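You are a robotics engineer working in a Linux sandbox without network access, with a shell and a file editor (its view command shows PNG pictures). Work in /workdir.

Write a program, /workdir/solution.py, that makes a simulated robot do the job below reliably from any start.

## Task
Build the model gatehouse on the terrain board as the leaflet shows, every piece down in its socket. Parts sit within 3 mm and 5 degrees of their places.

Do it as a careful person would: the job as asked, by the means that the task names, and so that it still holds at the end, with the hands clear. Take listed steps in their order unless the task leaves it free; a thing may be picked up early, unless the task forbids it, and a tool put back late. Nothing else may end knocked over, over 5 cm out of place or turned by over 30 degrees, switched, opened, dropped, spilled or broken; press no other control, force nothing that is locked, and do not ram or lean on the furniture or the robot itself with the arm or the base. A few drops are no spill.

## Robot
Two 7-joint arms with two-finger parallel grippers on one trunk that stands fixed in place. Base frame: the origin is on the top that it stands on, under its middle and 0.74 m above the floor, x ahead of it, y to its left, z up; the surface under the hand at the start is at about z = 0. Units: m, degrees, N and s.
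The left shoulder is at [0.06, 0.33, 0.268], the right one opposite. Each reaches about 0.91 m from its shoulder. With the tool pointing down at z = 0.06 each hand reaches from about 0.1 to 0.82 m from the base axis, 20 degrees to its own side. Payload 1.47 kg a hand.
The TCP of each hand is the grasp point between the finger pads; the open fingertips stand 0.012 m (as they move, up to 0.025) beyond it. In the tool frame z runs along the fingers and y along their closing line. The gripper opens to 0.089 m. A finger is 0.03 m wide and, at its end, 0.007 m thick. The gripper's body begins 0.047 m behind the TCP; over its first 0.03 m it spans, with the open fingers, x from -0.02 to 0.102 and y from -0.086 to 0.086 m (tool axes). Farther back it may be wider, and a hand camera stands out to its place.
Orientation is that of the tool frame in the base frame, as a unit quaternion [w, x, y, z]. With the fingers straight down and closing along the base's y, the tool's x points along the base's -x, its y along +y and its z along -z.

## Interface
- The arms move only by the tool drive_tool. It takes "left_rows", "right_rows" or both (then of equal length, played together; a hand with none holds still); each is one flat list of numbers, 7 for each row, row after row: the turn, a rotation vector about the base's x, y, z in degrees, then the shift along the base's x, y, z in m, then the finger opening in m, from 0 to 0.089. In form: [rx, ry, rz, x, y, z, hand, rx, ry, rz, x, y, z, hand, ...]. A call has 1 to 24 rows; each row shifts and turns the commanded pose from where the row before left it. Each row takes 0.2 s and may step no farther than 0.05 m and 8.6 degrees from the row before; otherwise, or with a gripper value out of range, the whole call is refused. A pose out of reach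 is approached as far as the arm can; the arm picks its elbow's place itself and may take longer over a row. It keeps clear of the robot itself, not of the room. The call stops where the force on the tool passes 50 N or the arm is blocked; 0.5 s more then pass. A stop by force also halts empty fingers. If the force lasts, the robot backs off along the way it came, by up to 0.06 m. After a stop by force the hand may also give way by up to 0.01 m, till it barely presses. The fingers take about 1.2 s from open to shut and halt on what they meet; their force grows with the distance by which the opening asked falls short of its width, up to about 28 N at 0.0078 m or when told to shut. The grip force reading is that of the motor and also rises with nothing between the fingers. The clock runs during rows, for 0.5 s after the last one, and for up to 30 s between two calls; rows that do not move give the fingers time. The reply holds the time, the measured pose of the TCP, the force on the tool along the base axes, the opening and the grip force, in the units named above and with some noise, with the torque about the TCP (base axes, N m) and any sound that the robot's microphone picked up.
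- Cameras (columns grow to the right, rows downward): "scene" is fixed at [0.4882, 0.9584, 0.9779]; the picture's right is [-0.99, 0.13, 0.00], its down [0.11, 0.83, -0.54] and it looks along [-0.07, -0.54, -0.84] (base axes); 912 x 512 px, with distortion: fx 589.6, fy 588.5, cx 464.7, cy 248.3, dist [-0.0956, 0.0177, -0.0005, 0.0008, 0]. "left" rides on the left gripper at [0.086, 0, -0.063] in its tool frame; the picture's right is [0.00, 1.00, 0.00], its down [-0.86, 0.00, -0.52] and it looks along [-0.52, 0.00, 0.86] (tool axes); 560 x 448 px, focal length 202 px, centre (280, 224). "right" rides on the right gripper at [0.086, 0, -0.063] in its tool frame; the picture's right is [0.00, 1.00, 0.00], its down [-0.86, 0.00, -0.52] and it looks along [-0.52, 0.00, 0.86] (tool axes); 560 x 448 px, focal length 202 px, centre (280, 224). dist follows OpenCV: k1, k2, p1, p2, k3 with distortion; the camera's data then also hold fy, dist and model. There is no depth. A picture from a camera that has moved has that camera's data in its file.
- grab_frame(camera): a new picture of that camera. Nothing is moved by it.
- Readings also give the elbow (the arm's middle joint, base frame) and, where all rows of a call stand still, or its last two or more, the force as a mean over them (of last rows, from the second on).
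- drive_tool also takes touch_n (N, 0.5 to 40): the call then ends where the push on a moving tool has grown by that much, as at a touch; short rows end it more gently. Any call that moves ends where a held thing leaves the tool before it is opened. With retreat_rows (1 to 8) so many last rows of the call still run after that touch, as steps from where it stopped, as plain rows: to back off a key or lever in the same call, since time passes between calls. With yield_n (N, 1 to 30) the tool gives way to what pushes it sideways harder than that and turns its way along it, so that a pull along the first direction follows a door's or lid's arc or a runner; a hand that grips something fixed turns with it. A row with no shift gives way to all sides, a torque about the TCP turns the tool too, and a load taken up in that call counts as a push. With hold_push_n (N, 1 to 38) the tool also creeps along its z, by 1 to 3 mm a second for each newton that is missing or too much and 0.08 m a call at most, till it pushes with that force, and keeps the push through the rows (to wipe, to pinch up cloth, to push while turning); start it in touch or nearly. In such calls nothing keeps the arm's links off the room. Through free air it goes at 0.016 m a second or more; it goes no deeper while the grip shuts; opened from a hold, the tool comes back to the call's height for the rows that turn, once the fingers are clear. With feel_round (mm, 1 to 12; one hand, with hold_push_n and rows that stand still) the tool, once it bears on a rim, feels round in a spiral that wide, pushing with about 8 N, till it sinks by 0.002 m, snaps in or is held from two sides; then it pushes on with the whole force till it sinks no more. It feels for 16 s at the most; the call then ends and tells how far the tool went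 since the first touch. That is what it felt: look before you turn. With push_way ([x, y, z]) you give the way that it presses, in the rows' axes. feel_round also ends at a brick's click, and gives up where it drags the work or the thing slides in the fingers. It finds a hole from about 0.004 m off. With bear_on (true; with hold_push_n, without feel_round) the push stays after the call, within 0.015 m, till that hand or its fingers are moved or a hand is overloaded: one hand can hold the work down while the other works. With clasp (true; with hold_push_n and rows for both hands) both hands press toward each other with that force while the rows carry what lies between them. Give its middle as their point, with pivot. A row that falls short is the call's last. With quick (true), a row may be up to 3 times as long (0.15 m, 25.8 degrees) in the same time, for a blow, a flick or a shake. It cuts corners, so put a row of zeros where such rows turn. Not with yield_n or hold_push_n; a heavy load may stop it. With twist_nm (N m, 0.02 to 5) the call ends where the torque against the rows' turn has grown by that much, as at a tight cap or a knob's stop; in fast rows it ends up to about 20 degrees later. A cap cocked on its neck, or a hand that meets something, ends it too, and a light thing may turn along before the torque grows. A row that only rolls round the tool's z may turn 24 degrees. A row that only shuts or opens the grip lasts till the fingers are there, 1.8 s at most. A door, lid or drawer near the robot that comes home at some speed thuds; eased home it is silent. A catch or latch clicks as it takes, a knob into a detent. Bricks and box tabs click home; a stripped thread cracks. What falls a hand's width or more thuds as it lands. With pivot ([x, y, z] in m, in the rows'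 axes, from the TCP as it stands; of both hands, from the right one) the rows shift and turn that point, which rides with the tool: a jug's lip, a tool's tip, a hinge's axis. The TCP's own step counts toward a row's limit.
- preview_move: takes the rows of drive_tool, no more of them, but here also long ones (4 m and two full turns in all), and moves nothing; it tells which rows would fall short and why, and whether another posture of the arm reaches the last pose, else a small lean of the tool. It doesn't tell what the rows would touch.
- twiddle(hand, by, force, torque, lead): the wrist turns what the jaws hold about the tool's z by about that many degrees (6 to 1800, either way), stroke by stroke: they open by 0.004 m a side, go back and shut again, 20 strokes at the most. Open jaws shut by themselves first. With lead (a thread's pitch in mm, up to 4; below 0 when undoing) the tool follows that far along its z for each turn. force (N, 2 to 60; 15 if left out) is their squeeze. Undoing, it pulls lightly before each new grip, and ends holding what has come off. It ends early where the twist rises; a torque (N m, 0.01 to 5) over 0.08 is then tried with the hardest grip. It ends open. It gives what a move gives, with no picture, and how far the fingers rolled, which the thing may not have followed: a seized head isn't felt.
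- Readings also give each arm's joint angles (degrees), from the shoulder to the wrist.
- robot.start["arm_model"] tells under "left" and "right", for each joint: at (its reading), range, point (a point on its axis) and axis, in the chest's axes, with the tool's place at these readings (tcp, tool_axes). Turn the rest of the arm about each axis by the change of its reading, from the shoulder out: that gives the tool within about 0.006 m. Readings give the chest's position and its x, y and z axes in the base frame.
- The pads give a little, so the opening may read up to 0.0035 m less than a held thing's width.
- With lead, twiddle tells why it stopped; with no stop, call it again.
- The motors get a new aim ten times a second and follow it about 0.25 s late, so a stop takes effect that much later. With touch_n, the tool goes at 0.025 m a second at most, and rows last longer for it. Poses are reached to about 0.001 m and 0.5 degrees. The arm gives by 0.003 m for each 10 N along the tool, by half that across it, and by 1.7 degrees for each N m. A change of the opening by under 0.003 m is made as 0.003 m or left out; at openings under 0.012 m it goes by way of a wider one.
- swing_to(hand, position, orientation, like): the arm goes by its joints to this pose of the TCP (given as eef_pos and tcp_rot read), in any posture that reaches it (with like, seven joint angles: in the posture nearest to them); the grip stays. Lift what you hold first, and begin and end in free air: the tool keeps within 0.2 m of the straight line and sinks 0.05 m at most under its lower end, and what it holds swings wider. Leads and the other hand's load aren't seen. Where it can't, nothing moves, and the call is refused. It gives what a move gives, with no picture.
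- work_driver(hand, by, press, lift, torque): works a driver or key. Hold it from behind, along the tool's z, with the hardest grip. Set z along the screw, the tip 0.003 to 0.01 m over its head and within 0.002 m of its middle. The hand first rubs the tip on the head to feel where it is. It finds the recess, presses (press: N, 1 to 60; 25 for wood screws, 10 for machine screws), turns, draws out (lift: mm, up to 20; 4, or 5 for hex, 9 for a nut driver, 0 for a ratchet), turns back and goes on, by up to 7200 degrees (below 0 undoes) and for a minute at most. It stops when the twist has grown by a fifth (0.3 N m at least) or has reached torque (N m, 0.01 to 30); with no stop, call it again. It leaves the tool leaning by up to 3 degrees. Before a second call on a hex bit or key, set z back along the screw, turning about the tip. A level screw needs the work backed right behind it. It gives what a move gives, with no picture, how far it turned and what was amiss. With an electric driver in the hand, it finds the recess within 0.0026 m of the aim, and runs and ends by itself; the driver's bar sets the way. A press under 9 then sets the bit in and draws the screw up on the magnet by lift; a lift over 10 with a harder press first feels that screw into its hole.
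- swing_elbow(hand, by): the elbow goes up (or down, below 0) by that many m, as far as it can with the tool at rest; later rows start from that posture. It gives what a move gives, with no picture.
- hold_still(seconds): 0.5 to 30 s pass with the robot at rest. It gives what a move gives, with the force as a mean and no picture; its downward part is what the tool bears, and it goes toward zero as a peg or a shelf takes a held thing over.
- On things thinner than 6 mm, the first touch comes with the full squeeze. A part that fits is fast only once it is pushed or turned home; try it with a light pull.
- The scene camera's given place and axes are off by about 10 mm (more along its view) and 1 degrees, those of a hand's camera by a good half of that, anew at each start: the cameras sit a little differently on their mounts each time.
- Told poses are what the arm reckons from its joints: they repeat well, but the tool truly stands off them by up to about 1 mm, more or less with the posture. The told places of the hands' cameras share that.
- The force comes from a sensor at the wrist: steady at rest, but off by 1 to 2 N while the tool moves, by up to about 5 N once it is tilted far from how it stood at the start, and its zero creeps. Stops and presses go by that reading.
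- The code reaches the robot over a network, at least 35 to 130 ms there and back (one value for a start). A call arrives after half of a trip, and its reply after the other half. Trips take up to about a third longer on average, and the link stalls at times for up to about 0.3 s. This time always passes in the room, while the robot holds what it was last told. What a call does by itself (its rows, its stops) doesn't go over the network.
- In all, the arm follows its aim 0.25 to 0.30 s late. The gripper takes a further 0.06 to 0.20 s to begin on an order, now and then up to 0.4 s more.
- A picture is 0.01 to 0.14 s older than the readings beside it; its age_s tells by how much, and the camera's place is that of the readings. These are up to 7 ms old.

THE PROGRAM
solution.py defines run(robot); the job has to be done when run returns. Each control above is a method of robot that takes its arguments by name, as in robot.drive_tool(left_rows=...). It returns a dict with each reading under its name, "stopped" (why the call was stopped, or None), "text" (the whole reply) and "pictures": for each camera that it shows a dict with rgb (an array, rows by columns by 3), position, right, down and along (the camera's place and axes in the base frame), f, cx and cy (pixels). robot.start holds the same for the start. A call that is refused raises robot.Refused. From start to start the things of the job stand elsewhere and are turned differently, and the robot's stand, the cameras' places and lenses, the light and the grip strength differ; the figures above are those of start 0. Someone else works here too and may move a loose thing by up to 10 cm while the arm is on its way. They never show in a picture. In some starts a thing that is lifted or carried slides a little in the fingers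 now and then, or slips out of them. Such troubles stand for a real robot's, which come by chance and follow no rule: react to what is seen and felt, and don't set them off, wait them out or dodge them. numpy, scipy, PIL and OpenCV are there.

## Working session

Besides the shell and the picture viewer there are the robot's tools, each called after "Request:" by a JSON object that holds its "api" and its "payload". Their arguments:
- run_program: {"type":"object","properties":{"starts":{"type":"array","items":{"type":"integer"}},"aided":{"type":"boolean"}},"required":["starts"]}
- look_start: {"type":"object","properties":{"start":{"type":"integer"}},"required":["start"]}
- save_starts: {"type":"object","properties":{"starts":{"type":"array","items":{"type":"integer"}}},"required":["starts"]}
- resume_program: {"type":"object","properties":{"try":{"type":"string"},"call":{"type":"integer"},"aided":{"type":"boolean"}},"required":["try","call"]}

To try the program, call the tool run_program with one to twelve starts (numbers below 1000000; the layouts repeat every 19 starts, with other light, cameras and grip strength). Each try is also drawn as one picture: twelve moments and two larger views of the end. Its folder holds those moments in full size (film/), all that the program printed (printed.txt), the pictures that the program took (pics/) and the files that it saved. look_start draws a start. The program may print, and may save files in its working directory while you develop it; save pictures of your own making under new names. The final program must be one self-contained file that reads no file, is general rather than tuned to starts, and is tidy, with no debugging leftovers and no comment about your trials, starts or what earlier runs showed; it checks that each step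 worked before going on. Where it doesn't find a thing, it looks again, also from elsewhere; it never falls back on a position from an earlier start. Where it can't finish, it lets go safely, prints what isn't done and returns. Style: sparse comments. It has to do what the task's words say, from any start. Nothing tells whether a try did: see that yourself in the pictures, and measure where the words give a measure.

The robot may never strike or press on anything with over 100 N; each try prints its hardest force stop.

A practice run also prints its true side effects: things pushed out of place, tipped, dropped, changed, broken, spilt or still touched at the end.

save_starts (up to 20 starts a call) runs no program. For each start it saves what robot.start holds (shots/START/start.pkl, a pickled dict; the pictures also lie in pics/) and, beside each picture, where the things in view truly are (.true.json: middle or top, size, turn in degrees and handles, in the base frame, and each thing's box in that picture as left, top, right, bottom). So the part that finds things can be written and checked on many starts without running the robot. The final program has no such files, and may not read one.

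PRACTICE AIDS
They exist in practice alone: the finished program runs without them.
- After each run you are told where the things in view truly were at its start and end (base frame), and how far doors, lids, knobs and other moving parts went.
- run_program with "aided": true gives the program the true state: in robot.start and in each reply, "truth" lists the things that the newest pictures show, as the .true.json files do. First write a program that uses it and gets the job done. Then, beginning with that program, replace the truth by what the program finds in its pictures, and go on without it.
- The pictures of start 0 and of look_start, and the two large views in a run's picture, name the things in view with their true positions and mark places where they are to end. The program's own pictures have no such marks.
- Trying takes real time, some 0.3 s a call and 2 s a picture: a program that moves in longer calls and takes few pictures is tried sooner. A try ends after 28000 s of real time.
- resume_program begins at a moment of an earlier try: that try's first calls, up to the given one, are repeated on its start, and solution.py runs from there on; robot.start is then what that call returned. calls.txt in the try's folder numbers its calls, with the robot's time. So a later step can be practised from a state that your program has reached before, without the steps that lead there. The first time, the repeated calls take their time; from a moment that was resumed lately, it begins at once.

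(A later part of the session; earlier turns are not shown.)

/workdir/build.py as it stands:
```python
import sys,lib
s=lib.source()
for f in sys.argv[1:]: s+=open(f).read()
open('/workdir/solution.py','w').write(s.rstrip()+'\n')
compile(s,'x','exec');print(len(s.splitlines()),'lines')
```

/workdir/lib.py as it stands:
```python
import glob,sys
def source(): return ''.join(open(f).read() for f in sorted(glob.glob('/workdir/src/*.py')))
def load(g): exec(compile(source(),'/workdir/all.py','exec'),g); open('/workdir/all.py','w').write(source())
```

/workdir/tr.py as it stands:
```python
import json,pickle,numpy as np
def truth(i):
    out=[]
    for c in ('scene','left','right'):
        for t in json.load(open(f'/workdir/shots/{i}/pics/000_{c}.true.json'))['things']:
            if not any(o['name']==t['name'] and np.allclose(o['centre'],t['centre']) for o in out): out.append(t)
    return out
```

```bash
cd /workdir && python3 build.py && ls && wc -l src/*.py && cat src/a_head.py src/b_arm.py
```

```text
1810 lines
all.py
ba.py
base.py
build.py
cal8.pkl
caps.txt
cu.py
cu2.py
cu3.py
dev.py
dims.py
dims2.py
e1.py
e2.py
edit.py
ex.py
hull.py
kin.py
leaf.py
leaf2.py
lib.py
n.sh
o1.txt
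o2.txt
old
ortho0.py
ov.py
pics
refit.py
runs
shots
solution.py
src
src_bak_0011
src_bak_2234
start0
t1.py
t10.py
t11.py
t12.py
t13.py
t14.py
t15.py
t16.py
t17.py
t18.py
t19.py
t2.py
t20.py
t21.py
t22.py
t23.py
t24.py
t25.py
t26.py
t27.py
t28.py
t29.py
t3.py
t30.py
t31.py
t4.py
t5.py
t6.py
t7.py
t8.py
t9.py
tail_arm.py
tail_dbg.py
tail_grip.py
tail_log.py
tail_self.py
tail_survey.py
tr.py
v
vis0.py
votes.pkl
  157 src/a_head.py
  122 src/b_arm.py
  158 src/c_kit.py
  263 src/d_vision.py
  159 src/e_motion.py
  500 src/f_survey.py
  148 src/g_plan.py
  303 src/h_build.py
 1810 total
"""Builds the model gatehouse: looks the table over, then picks, places and checks piece by piece."""
import itertools
from collections import Counter, namedtuple
from contextlib import suppress
from functools import cached_property, lru_cache

import cv2
import numpy as np
from scipy import ndimage
from scipy.optimize import least_squares
from scipy.sparse.csgraph import dijkstra
from scipy.spatial import ConvexHull
from scipy.spatial.transform import Rotation

HANDS = ('left', 'right')
OTHER = {'left': 'right', 'right': 'left'}
MM = 0.001
DEG = np.pi / 180
UP = np.array([0.0, 0.0, 1.0])
TOOL_DOWN = np.diag([-1.0, 1.0, -1.0])
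WIDE_OPEN = 0.089


class Trouble(Exception):
    """A step did not go as planned."""


# ---------------------------------------------------------------- geometry

def rot(axis, angle):
    angle = np.asarray(angle, float)
    i, j = (axis + 1) % 3, (axis + 2) % 3
    R = np.zeros(angle.shape + (3, 3))
    R[..., axis, axis] = 1
    R[..., i, i] = R[..., j, j] = np.cos(angle)
    R[..., j, i] = np.sin(angle)
    R[..., i, j] = -R[..., j, i]
    return R


def pose(p=(0, 0, 0), R=np.eye(3)):
    p, R = np.asarray(p, float), np.asarray(R, float)
    T = np.zeros(np.broadcast_shapes(p.shape[:-1], R.shape[:-2]) + (4, 4))
    T[..., :3, :3], T[..., :3, 3], T[..., 3, 3] = R, p, 1
    return T


def inverse(T):
    return np.linalg.inv(T)


def apply(T, points):
    return points @ T[:3, :3].T + T[:3, 3]


def raised(T, by):
    return pose((0, 0, by)) @ T


def backed(T, by):
    return T @ pose((0, 0, -by))


def twist(step):
    return pose(step[3:], Rotation.from_rotvec(step[:3]).as_matrix())


def turn_between(A, B):
    return Rotation.from_matrix(B[..., :3, :3] @ np.swapaxes(A[..., :3, :3], -1, -2)).as_rotvec()


def apart(A, B):
    return length(A[:3, 3] - B[:3, 3]), length(turn_between(A, B))


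def between(A, B, share):
    return pose(A[:3, 3] + share * (B - A)[:3, 3], Rotation.from_rotvec(share * turn_between(A, B)).as_matrix() @ A[:3, :3])


def level(T):
    """The pose with its tilt taken out."""
    return pose(T[:3, 3], rot(2, np.arctan2(T[1, 0] - T[0, 1], T[0, 0] + T[1, 1])))


def wrap(angle):
    return (angle + np.pi) % (2 * np.pi) - np.pi


def length(v):
    return np.sqrt(np.einsum('...i,...i', v, v))


def unit(v):
    return v / np.maximum(length(v), 1e-12)[..., None]


def grid(xs, ys, z=0.0):
    return np.stack(np.broadcast_arrays(*np.meshgrid(xs, ys, indexing='ij'), z), -1)


def outside(offset, half):
    """Signed distance from a box, given the offset from its middle."""
    out = np.abs(offset) - half
    return length(np.maximum(out, 0)) + np.minimum(out.max(-1), 0)


class Solid:
    """Boxes with rounded edges; a box of no size is a ball. The first axis of frames lists alternatives."""

    def __init__(self, frames, halves, pads=0.0):
        self.frames = frames if frames.ndim == 4 else frames[None]
        count = self.frames.shape[1]
        self.halves, self.pads = np.broadcast_to(halves, (count, 3)), np.broadcast_to(pads, count)

    @classmethod
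    def boxes(cls, lo, hi, pad=0.0):
        lo, hi = np.atleast_2d(lo, hi)
        return cls(pose((lo + hi) / 2), np.abs(hi - lo) / 2, pad)

    @classmethod
    def rod(cls, a, b, radius):
        return cls(pose(np.linspace(a, b, int(length(np.subtract(a, b)) / radius) + 2)), 0.0, radius)

    @classmethod
    def join(cls, solids):
        count, = np.broadcast_shapes(*(len(s.frames) for s in solids))
        return cls(np.concatenate([np.broadcast_to(s.frames, (count,) + s.frames.shape[1:]) for s in solids], 1),
                   np.vstack([s.halves for s in solids]), np.hstack([s.pads for s in solids]))

    def __add__(self, other):
        return Solid.join([self, other])

    def at(self, T):
        return Solid(T[..., None, :, :] @ self.frames, self.halves, self.pads)

    def gap(self, other, enough=0.03):
        """Least distance to the other solid for each alternative, never overrated and capped at enough."""
        count, = np.broadcast_shapes(len(self.frames), len(other.frames))
        here, there = self.frames[..., :3, 3], other.frames[..., :3, 3]
        square = (here ** 2).sum(-1)[:, :, None] + (there ** 2).sum(-1)[:, None] - 2 * here @ there.swapaxes(1, 2)
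        span = (length(self.halves) + self.pads)[:, None] + length(other.halves) + other.pads + enough
        n, i, j = np.nonzero(square < span ** 2)
        A, B = self.frames[n % len(self.frames), i], other.frames[n % len(other.frames), j]
        a, b, pads, way = self.halves[i], other.halves[j], self.pads[i] + other.pads[j], B[:, :3, 3] - A[:, :3, 3]
        in_a, in_b = (np.einsum('nk,nkl->nl', way, F[:, :3, :3]) for F in (A, B))
        gap = np.maximum(outside(in_a, a) - length(b), outside(in_b, b) - length(a))
        k = np.flatnonzero((gap - pads < enough) & a.any(1) & b.any(1))
        R = A[k, :3, :3].swapaxes(1, 2) @ B[k, :3, :3]
        own, theirs = np.broadcast_to(np.eye(3), R.shape), R.swapaxes(1, 2)
        axes = unit(np.hstack([own, theirs, np.cross(own[:, :, None], theirs[:, None]).reshape(-1, 9, 3) + 1e-9]))
        split = np.abs(axes @ in_a[k, :, None]) - np.abs(axes) @ a[k, :, None] - np.abs(axes @ R) @ b[k, :, None]
        gap[k] = np.maximum(gap[k], split.max(1)[:, 0])
        least = np.full(count, enough)
        np.minimum.at(least, n, gap - pads)
        return least


# ---------------------------------------------------------------- the robot's body

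SHOULDER = {'left': np.array([0.06, 0.33, 0.268]), 'right': np.array([0.06, -0.33, 0.268])}
JOINT_SIGN = {'left': np.array([-1, 1, -1, 1, -1, 1, -1]), 'right': np.ones(7)}
LIMITS = np.radians([[-172, -113, -172, 35, -172, -92, -172], [172, 115, 172, 176, 172, 175, 172]])
UPPER = np.array([0.0525, 0, 0.293])
FORE = np.array([-0.0775, 0, 0.3425])
WRIST = np.array([-0.076, 0, 0.247])
CAMERA = np.array([0.086, 0, -0.063])

# Rods of the left arm, link by link: two ends and a radius in mm. The right arm mirrors them.
RODS = [[((0, 0, 0), (0, -50, 0), 53)],
        [((0, -80, 0), (0, -80, 110), 46), ((0, -40, 110), (0, 0, 110), 50), ((0, 0, 150), (0, 0, 190), 47)],
        [((10, 0, 220), (52, 0, 293), 48)],
        [((0, 35, 0), (0, 70, 0), 46), ((-25, 70, 25), (-77, 70, 70), 43), ((-77, 35, 70), (-77, 0, 70), 45),
         ((-77, 0, 110), (-77, 0, 160), 43)],
        [((0, 0, -160), (0, 70, -90), 30), ((0, 70, -60), (0, 60, 0), 33)],
        [((0, 35, 0), (0, 0, 0), 42), ((-38, 0, 0), (-76, 0, 0), 43), ((-76, 0, 40), (-76, 0, 70), 41)]]
LINKS = {hand: [Solid.join([Solid.rod(np.multiply(a, flip) * MM, np.multiply(b, flip) * MM, r * MM) for a, b, r in link])
                for link in RODS] for hand, flip in zip(HANDS, ((1, 1, 1), (1, -1, 1)))}
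STANDS = {hand: (Solid.rod((0, 0, -0.24), (0, 0, -0.04), 0.051)
                 + Solid.boxes(np.array([-0.1, -0.025, -0.268]), np.array([0, 0.025, -0.2]))
                 + Solid.rod((0, 0, -0.275), (0, 0, -0.27), 0.064)).at(pose(SHOULDER[hand])) for hand in HANDS}
MAST = (Solid.rod((0, 0, 0), (0, 0, 0.01), 0.055) + Solid.rod((0, 0, 0.05), (-0.18, 0, 0.9), 0.03)
        + Solid.boxes(np.array([[-0.115, -0.025, 0.06], [-0.25, -0.1, 0.82]]),
                      np.array([[0.065, 0.025, 0.11], [-0.03, 0.1, 1.0]])))
PALM = Solid.boxes(np.array([[-28, -54, -75], [-38, -54, -178], [-58, -17, -118]]) * MM,
                   np.array([[28, 54, -45], [38, 54, -75], [-34, 17, -82]]) * MM)
CAMERA_BODY = Solid.boxes(np.array([[70, -15, -100], [34, -10, -128]]) * MM,
                          np.array([[112, 15, -56], [90, 10, -88]]) * MM)
FINGER = Solid.boxes(np.array([[-15, 0, -9], [-15, 0, -45], [-13, 0, -78], [-13, 20, -82]]) * MM,
                     np.array([[15, 7, 0], [15, 14, -9], [13, 28, -40], [13, 50, -52]]) * MM)


def tip_reach(opening):
    return np.sqrt(0.05 ** 2 - (opening / 2 - 0.0105) ** 2) - 0.0248


def fingers(opening):
    one = FINGER.at(pose(np.stack([0 * opening, opening / 2, tip_reach(opening)], -1)))
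    return one + one.at(pose(R=rot(2, np.pi)))


def gripper(opening):
    return Solid.join([PALM, CAMERA_BODY, fingers(opening)])


def link_frames(hand, q):
    offsets = (SHOULDER[hand], (0, 0, 0), (0, 0, 0), UPPER, FORE, (0, 0, 0), WRIST)
    frames, T = [], np.eye(4)
    for i, offset in enumerate(offsets):
        T = T @ pose(offset, rot(1 if i % 2 else 2, q[..., i] + (np.pi if i == 6 else 0)))
        frames.append(T)
    return frames


def link_solids(hand, frames):
    return [link.at(T) for link, T in zip(LINKS[hand], frames)]


def postures(hand, T):
    """Joint solutions for a tool pose, swept over the last joint."""
    R, reach = T[:3, :3], T[:3, 3] - SHOULDER[hand]
    side = R.T @ np.cross(UP, reach)
    q7 = np.tile(wrap(np.arctan2(side[0], side[1]) + np.arange(0, 360, 5) * DEG), 2)
    branch = np.repeat([1, -1], len(q7) // 2)
    R6 = R @ rot(2, -q7 - np.pi)
    wrist = reach - R6 @ WRIST
    a, b = length(UPPER), length(FORE)
    bend = ((wrist ** 2).sum(1) - a * a - b * b) / (2 * a * b)
    q4 = np.arccos(np.clip(bend, -1, 1)) + np.arctan2(UPPER[0], UPPER[2]) - np.arctan2(FORE[0], FORE[2])
    local, wrist, y6 = unit(FORE + rot(1, -q4) @ UPPER), unit(wrist), R6[..., 1]
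    along = (wrist * y6).sum(1)
    u = unit(y6 - along[:, None] * wrist)
    lean = -local[:, 2] * along / (local[:, 0] * np.sqrt(np.maximum(1 - along ** 2, 0)) + 1e-12)
    across = branch * np.sqrt(np.maximum(1 - lean ** 2, 0))
    z4 = local[:, 2:] * wrist + local[:, :1] * (lean[:, None] * u + across[:, None] * np.cross(wrist, u))
    x4 = unit(wrist - local[:, 2:] * z4) * np.sign(local[:, :1])
    R4 = np.stack([x4, np.cross(z4, x4), z4], -1)
    R3, Rw = R4 @ rot(1, -q4), R4.swapaxes(1, 2) @ R6
    q = np.stack([np.arctan2(R3[:, 1, 2], R3[:, 0, 2]), np.arccos(np.clip(R3[:, 2, 2], -1, 1)),
                  np.arctan2(R3[:, 2, 1], -R3[:, 2, 0]), q4, np.arctan2(-Rw[:, 0, 1], Rw[:, 1, 1]),
                  np.arctan2(-Rw[:, 2, 0], Rw[:, 2, 2]), q7], 1)[(np.abs(bend) < 1) & (np.abs(lean) <= 1)]
    q = np.vstack([q, wrap(q * [1, -1, 1, 1, 1, 1, 1] + [np.pi, 0, np.pi, 0, 0, 0, 0])])
    return q[within_limits(q)]


def within_limits(q):
    return ((q > LIMITS[0]) & (q < LIMITS[1])).all(-1)


def follow(hand, q, T):
    """Where the postures q end up when the tool is led to T, and which of them get there."""
    for _ in range(7):
        frames = link_frames(hand, q)
        tool = frames[-1]
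        miss = np.hstack([T[..., :3, 3] - tool[:, :3, 3], turn_between(tool, T)])
        arrived = length(miss) < 0.5 * MM
        if arrived.all():
            break
        axes = np.stack([F[:, :3, 1 if i % 2 else 2] for i, F in enumerate(frames)], 1)
        levers = np.stack([tool[:, :3, 3] - F[:, :3, 3] for F in frames], 1)
        J = np.concatenate([np.cross(axes, levers), axes], 2)
        step = (J @ np.linalg.solve(J.swapaxes(1, 2) @ J + 1e-5 * np.eye(6), miss[..., None]))[..., 0]
        q = q + step / np.maximum(np.abs(step).max(1, keepdims=True) / 0.3, 1)
    return q, arrived & within_limits(q)


def strain(q):
    """Zero for an arm with its elbow up and all joints well within their range."""
    room = np.minimum(q - LIMITS[0], LIMITS[1] - q) / (18 * DEG)
    return (0.6 * q[..., 2] ** 2 + 0.6 * q[..., 4] ** 2 + (np.maximum(1 - room, 0) ** 2).sum(-1)
            + 0.5 * np.maximum(1 - np.abs(q[..., 5]) / (20 * DEG), 0))


def arm_gap(hand, frames, tool, world):
    """Clearance of the links from the world, and of the forearm and the tool from the arm's own root."""
    links = link_solids(hand, frames)
    root = Solid.join([STANDS[hand]] + links[:2])
    return np.minimum(Solid.join(links).gap(world), Solid.join(links[4:] + [tool]).gap(root, 0.036) - 0.006)
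```

```bash
cd /workdir && cat tail_grip.py; cat dev.py; cat tail_dbg.py
```

```text
import pickle
def run(robot):
    arms = Arms(robot); t = Table(arms); t.unseen_height = 0.3; out = []
    def go(hand, T):
        q = postures(hand, T); world = t.room() + arms.body(OTHER[hand]); q = q[arms.gaps(hand, q, world) > .02]
        arms.go(hand, q[np.argmin(strain(q) + length((q - arms.joints(hand)) * LEVERS))], world)
    def shot():
        arms.pause(); out.append((dict(arms.state, pictures=None), robot.grab_frame(camera='right')['pictures']['right']))
    arms.grip('left', .048)
    C = np.array([.42, .08, .5])
    R = rot(2, -np.pi / 2) @ rot(1, -np.pi / 2 + .28) @ rot(2, np.pi) @ TOOL_DOWN
    R = rot(2, np.pi / 2) @ rot(1, -np.pi / 2 + .28) @ TOOL_DOWN @ rot(2, np.pi)
    R = Rotation.align_vectors([[0, 1, 0], [0, 0, 1]], [AIM, [1, 0, 0]], weights=[10, 1])[0].as_matrix()
    go('right', pose(C - R @ (CAMERA + AIM * .24), R))
    for Rl in [TOOL_DOWN @ rot(2, a * DEG) for a in (0, 45, 90, 135)] + [rot(0, -70 * DEG) @ TOOL_DOWN, rot(0, -88 * DEG) @ TOOL_DOWN]:
        try:
            go('left', pose(C + Rl @ [0, 0, .07], Rl)); shot()
        except Exception as e: print(repr(e))
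    pickle.dump(out, open('grip.pkl', 'wb'))
import lib;lib.load(globals())
import pickle,time,json
from tr import truth
NAMES={'grey tower storey':GREY,'beige tower storey':BEIGE,'battlement':BATTLEMENT,'yellow banner':BANNER,'red roof':ROOF,'gate arch':ARCH,'portcullis':PORTCULLIS,'curtain wall':WALL,'wooden bridge':BRIDGE,'treasure chest':CHEST,'slotted block':BLOCK,'terrain board':BOARD,'gatehouse leaflet':LEAFLET}
def thing_of(t):
    s=NAMES.get(t['name'])
    if s is None: return None
    T=pose(t['centre'][:2]+[t['foot_top_z'][0]],rot(2,t['yaw']*DEG))
    return Thing(s,T@LEAFLET_LEAN if s is LEAFLET else T)
def robot_solid(d,cam,pad=0.0):
    out=[MAST]
    for h in HANDS:
        F=link_frames(h,np.radians(d[h+'_joint angles'])*JOINT_SIGN[h]);w=np.array(d[h+'_grip_width'])
        g=(PALM+fingers(w) if h==cam else gripper(w)).at(F[-1]);g.pads=g.pads+pad
        out+=[STANDS[h],g]+link_solids(h,F)
    return Solid.join(out)
def start_views(i):
    d=pickle.load(open(f'shots/{i}/start.pkl','rb'))
    return [View(d['pictures'][c],Camera(),robot_solid(d,c,.005)) for c in ('scene','left','right')]
def draw(view,things,K=1,others=(),crop=None,size=300):
    im=np.clip(view.rgb,0,255)[...,::-1].copy();im[~view.free]=im[~view.free]*.5+[60,0,60];im=(255*(im/255.)**.8).astype(np.uint8)
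    o=np.zeros(2);sz=(int(im.shape[1]*K),int(im.shape[0]*K))
    if crop is not None:
        uv=view.project(apply(crop.T,crop.shape.corners));m=(uv.min(0)+uv.max(0))/2;r=(uv.max(0)-uv.min(0)).max()/2*1.25+6;K=size/2/r;o=size/2-K*m;sz=(size,size)
    im=cv2.warpAffine(im,np.array([[K,0,o[0]],[0,K,o[1]]],float),sz,flags=cv2.INTER_CUBIC)
    for t in things:
        p,_=visible_edges(view,t,[x for x in (*things,*others) if x is not t])
        for u in view.project(p)*K+o: cv2.circle(im,tuple(u.round().astype(int).tolist()),1 if K>2.5 else 0,(0,255,0) if t.shape is not BOARD else (0,0,255),-1)
    return im
def sheet(ims,cols,name='v/a.png'):
    h=max(i.shape[0] for i in ims);w=max(i.shape[1] for i in ims)
    ims=[np.pad(i,((0,h-i.shape[0]),(0,w-i.shape[1]),(0,0))) for i in ims]
    while len(ims)%cols: ims.append(ims[0]*0)
    cv2.imwrite(name,np.vstack([np.hstack(ims[k:k+cols]) for k in range(0,len(ims),cols)]))
class FakeRobot:
    class Refused(Exception): pass
    def __init__(s,start): s.start=start
def load_log(d,fix=True):
    L=pickle.load(open(d+'/log.pkl','rb'));arms=Arms(FakeRobot(L['shots'][0]['state']))
    if fix and 'fix' in L:
        for k,f in [(k,L['fix'][k]) for k in HANDS]: arms.cameras[k].fix=f;arms.cameras[k].slack=MM
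    V=[]
    for s in L['shots']:
        arms.state=s['state'];v=arms.view(s['name'],s['picture']);v.name=s['name'];v.shot=s;V.append(v)
    return L,arms,V
def log_truth(L,shots=None):
    out=[]
    for s in shots or L['shots']:
        for t in s['truth'] or []:
            if not any(o['name']==t['name'] and np.allclose(o['centre'],t['centre'],atol=.002) for o in out): out.append(t)
    return out
def table_from(d):
    L,arms,V=load_log(d);arms.robot.start=dict(L['shots'][0]['state'],pictures={s['name']:s['picture'] for s in L['shots'][:2]})
    t=Table(arms);t.views=V;t.board=Thing(BOARD,L['board']);t.leaflet=Thing(LEAFLET,L['leaflet']);t.rests=L['rests'];t.unseen_height=LOOSE_HEIGHT;t.find_walls(.005)
    return L,arms,t
def truth_table(i):
    d=pickle.load(open(f'shots/{i}/start.pkl','rb'));arms=Arms(FakeRobot(d));t=Table(arms)
    import glob;logs=sorted(glob.glob(f'runs/00[78]_start{i}/log.pkl'))
    T=[x for x in map(thing_of,log_truth(pickle.load(open(logs[-1],'rb'))) if logs else truth(i)) if x]
    t.board=[x for x in T if x.shape is BOARD][0];lf=[x for x in T if x.shape is LEAFLET]
    t.leaflet=lf[0] if lf else Thing(LEAFLET,t.board.T@pose((0,.36,0))@LEAFLET_LEAN)
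    t.loose=[x for x in T if x.shape not in (BOARD,LEAFLET)]
    global find_top
    old=find_top;find_top=lambda *a:(t.board.T@pose((0,.06,0)),np.array([.75,.45]));t.find_walls(.005);find_top=old
    t.unseen_height=LOOSE_HEIGHT;t.choose_rests()
    for h in HANDS: d[h+'_joint angles']=np.degrees(t.rests[h])*JOINT_SIGN[h]
    return t
SHAPES={s.name:s for s in NAMES.values()}
def world_of(shot):
    w=shot['world'];return Thing(BOARD,w['board']),[Thing(SHAPES[n],T) for n,T in w['loose']],{k:Thing(STEPS[k].shape,T) for k,T in w['placed'].items()}
def tool_of(shot):
    a=Arms(FakeRobot(shot['state']));return a.tool(shot['name'])
def held_of(shot):
    h=shot['held'][shot['name']];return h and Thing(SHAPES[h[0]],tool_of(shot)@h[1])
def one_view(L,k):
    s=L['shots'][k];arms=Arms(FakeRobot(s['state']));arms.cameras[s['name']].fix=s['fix'];arms.cameras[s['name']].slack=MM
    v=arms.view(s['name'],s['picture']);v.shot=s;return v
def builder_at(L,k):
    s=L['shots'][k];arms=Arms(FakeRobot(dict(L['shots'][0]['state'],pictures={x['name']:x['picture'] for x in L['shots'][:2]})))
    b=Builder(arms.robot);t=b.table;a=b.arms;a.state=s['state']
    for h in HANDS: a.cameras[h].fix=L['fix'][h];a.cameras[h].slack=MM
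    t.board,t.loose,t.placed=world_of(s);t.leaflet=Thing(LEAFLET,L['leaflet']);t.rests=L['rests'];t.unseen_height=LOOSE_HEIGHT;t.active=s['name']
    global find_top
    old=find_top;find_top=lambda *a:(L['top'],L['half']);t.find_walls(.005);find_top=old
    for h in HANDS: a.held[h]=s['held'][h] and Thing(SHAPES[s['held'][h][0]],s['held'][h][1].copy())
    return b

# ---- development harness
import pickle, time, traceback
LOG = {'shots': [], 'notes': []}
LINES = []
def note(*a):
    LINES.append(' '.join(str(x) for x in a))
def mm(v): return np.round(np.asarray(v) * 1000, 1).tolist()
def dg(v): return np.round(np.degrees(v), 1).tolist()
_view, _call, _drive = Arms.view, Arms.call, Arms.drive
BUILDER = [None]
def snapshot():
    b = BUILDER[0]
    if not b: return None
    t = b.table
    return dict(board=t.board and t.board.T, leaflet=t.leaflet and t.leaflet.T, loose=[(x.shape.name, x.T) for x in t.loose], placed={k: x.T for k, x in t.placed.items()})
def _logged_view(self, name, picture=None):
    truth = self.state.get('truth')
    if picture is None:
        reply = self.robot.grab_frame(camera=name); picture = reply['pictures'][name]; truth = reply.get('truth')
    view = _view(self, name, picture)
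    view.number = len(LOG['shots'])
    note('  picture', view.number, name)
    LOG['shots'].append(dict(name=name, picture=picture, truth=truth, fix=self.cameras[name].fix.copy(), world=snapshot(),
                             held={h: t and (t.shape.name, t.T) for h, t in self.held.items()},
                             state={k: v for k, v in self.state.items() if k not in ('pictures', 'arm_model', 'truth')}))
    return view
Arms.view = _logged_view
CALLS = [0]
def _logged_call(self, control, **a):
    CALLS[0] += 1
    try:
        return _call(self, control, **a)
    except Trouble as e:
        note('  !call', control, e, *([a['hand'], 'from', np.degrees(self.joints(a['hand'])).round().tolist(), 'to', (np.array(a['like']) * JOINT_SIGN[a['hand']]).round().tolist(), 'other', np.degrees(self.joints(OTHER[a['hand']])).round().tolist()] if control == 'swing_to' else [])); raise
    finally:
        if control == 'swing_to' and self.state['stopped']: note('  swing stopped', self.state['stopped'])
Arms.call = _logged_call
def _logged_drive(self, hand, *a, **k):
    before = self.tool(hand); goal = a[-1]
    stopped = _drive(self, hand, *a, **k)
    T = self.tool(hand)
    note('  drive', mm(goal[:3, 3] - before[:3, 3]), 'miss', mm(T[:3, 3] - goal[:3, 3]), dg(turn_between(goal, T)), 'F', self.force(hand).round(1).tolist(), 'w', mm(self.opening(hand)), 'TOUCH' if 'as much as was asked' in stopped else stopped[:70])
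    return stopped
Arms.drive = _logged_drive
def spy(cls, name, tell):
    old = getattr(cls, name)
    def new(self, *a, **k):
        try:
            out = old(self, *a, **k)
        except Exception as e:
            note('!', name, type(e).__name__, e); raise
        try:
            text = tell(self, out, *a)
        except Exception as e:
            text = f'{name} spy {e!r}'
        if text: note(text)
        return out
    setattr(cls, name, new)
def _plan(b, out, n, pieces):
    m = out[0]; g = m.source.grasps.tools[m.take]
    return f'STEP {n} {STEPS[n].shape.name} t={b.arms.state["time_s"]:.0f} {m.hand} cost {m.cost:.1f} at {m.source.piece.middle.round(2).tolist()} grasp {mm(g[:3,3])} z {g[:3,2].round(2).tolist()} final {out[1]}'
spy(Builder, 'plan', _plan)
_see_held = Builder.see_held
def _logged_held(b, view):
    hand = b.move.hand
    before = b.arms.held[hand].T.copy(); fit = _see_held(b, view); LOG['shots'][view.number]['held_fit'] = fit.T; D = inverse(view.tool) @ fit.T @ inverse(before)
    tr = [t for t in LOG['shots'][view.number]['truth'] or [] if length(np.array(t['centre']) - fit.middle) < .03]
    note('  held', 'kept' if np.allclose(before, b.arms.held[hand].T) else 'SLID', mm(D[:3, 3]), dg(turn_between(np.eye(4), D)), 'ev', np.round(evidence(fit, [view]), 2).tolist(),
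         *(['true-fit', mm((np.array(tr[0]['centre']) - fit.middle) @ view.tool[:3, :3]), 'zspan', mm(np.ptp(tr[0]['foot_top_z']) - fit.shape.size[2])] if tr else []))
    return fit
Builder.see_held = _logged_held
_sees = Table.sees
def _logged_sees(t, thing, view, *a):
    before = thing.T.copy(); ok = _sees(t, thing, view, *a)
    worth = merit(thing, [view], t.things([thing]))
    if not ok or worth < .5 or not a or a[0] > .3: note('  sees', thing.shape.name, ok, mm(thing.T[:3, 3] - before[:3, 3]), dg(turn_between(before, thing.T)[2]), round(worth, 2))
    return ok
Table.sees = _logged_sees
_see_model = Table.see_model
def _logged_model(t, view, point, others=()):
    before = t.board.T.copy(); rest = _see_model(t, view, point, others); D = t.board.T @ inverse(before)
    note('  model moved', mm(apply(D, point) - point), dg(turn_between(np.eye(4), D)[2]), 'rest', mm(apply(rest, point) - point), dg(turn_between(np.eye(4), rest)), 'ev', round(evidence(Thing(BOARD, rest @ t.board.T), [view], t.things([t.board]) + list(others))[0], 2))
    return rest
Table.see_model = _logged_model
spy(Builder, 'seated', lambda b, out, n, views: f'  seated {n} {out} views {len(views)} merit {merit(b.table.placed[n], views, b.table.things([b.table.placed[n]])):.2f}')
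spy(Builder, 'take_rim_height', lambda b, out, lower: f'  RIM lower {mm(lower)}')
for name in ('take', 'place', 'set_down', 'put_aside', 'inspect'):
    spy(Builder, name, lambda b, out, *a, name=name: f'  done {name}' if name not in ('take', 'place') else None)
spy(Table, 'take_stock', lambda t, out: f'stock {len(t.loose)} unknown {[(s.frames[0,0,:2,3].round(2).tolist(), (s.halves[0,:2]*2).round(2).tolist()) for s in t.unknown]}')
spy(Table, 'seek', lambda t, out, *a: f'  FOUND {out.shape.name} {out.middle.round(3).tolist()} up {out.T[2,:3].round(2).tolist()}')
spy(Table, 'study', lambda t, out, guess, views: f'  study {guess.shape.name} {guess.middle.round(3).tolist()} -> {out[0]:.2f} {out[1] and out[1].middle.round(3).tolist()} cpu {time.process_time():.0f}')
spy(Table, 'look', lambda t, out, *a: None if out else f'  no look at {a[0].round(2).tolist()}')
def finish(b, t0):
    t = b.table
    LOG.update(board=t.board and t.board.T, leaflet=t.leaflet and t.leaflet.T, fix={k: c.fix for k, c in b.arms.cameras.items()}, top=t.top, half=t.half_sides, rests=t.rests, world=snapshot())
    print('rim hits', sum('RIM' in l for l in LINES), 'slides', sum('SLID' in l for l in LINES), 'placed', len(t.placed), 'views', len(LOG['shots']), 'calls', CALLS[0], 'time', b.arms.state['time_s'], 'real', round(time.time() - t0), 'cpu', round(time.process_time()))
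    pickle.dump(LOG, open('log.pkl', 'wb')); open('notes.txt', 'w').write('\n'.join(LINES) + '\n')
_init = Builder.__init__
def _kept_init(b, robot):
    _init(b, robot); BUILDER[0] = b
Builder.__init__ = _kept_init
_run = run
def run(robot):
    t0 = time.time()
    try:
        _run(robot)
    except Exception:
        print(traceback.format_exc()[-600:])
    finish(BUILDER[0], t0)
```

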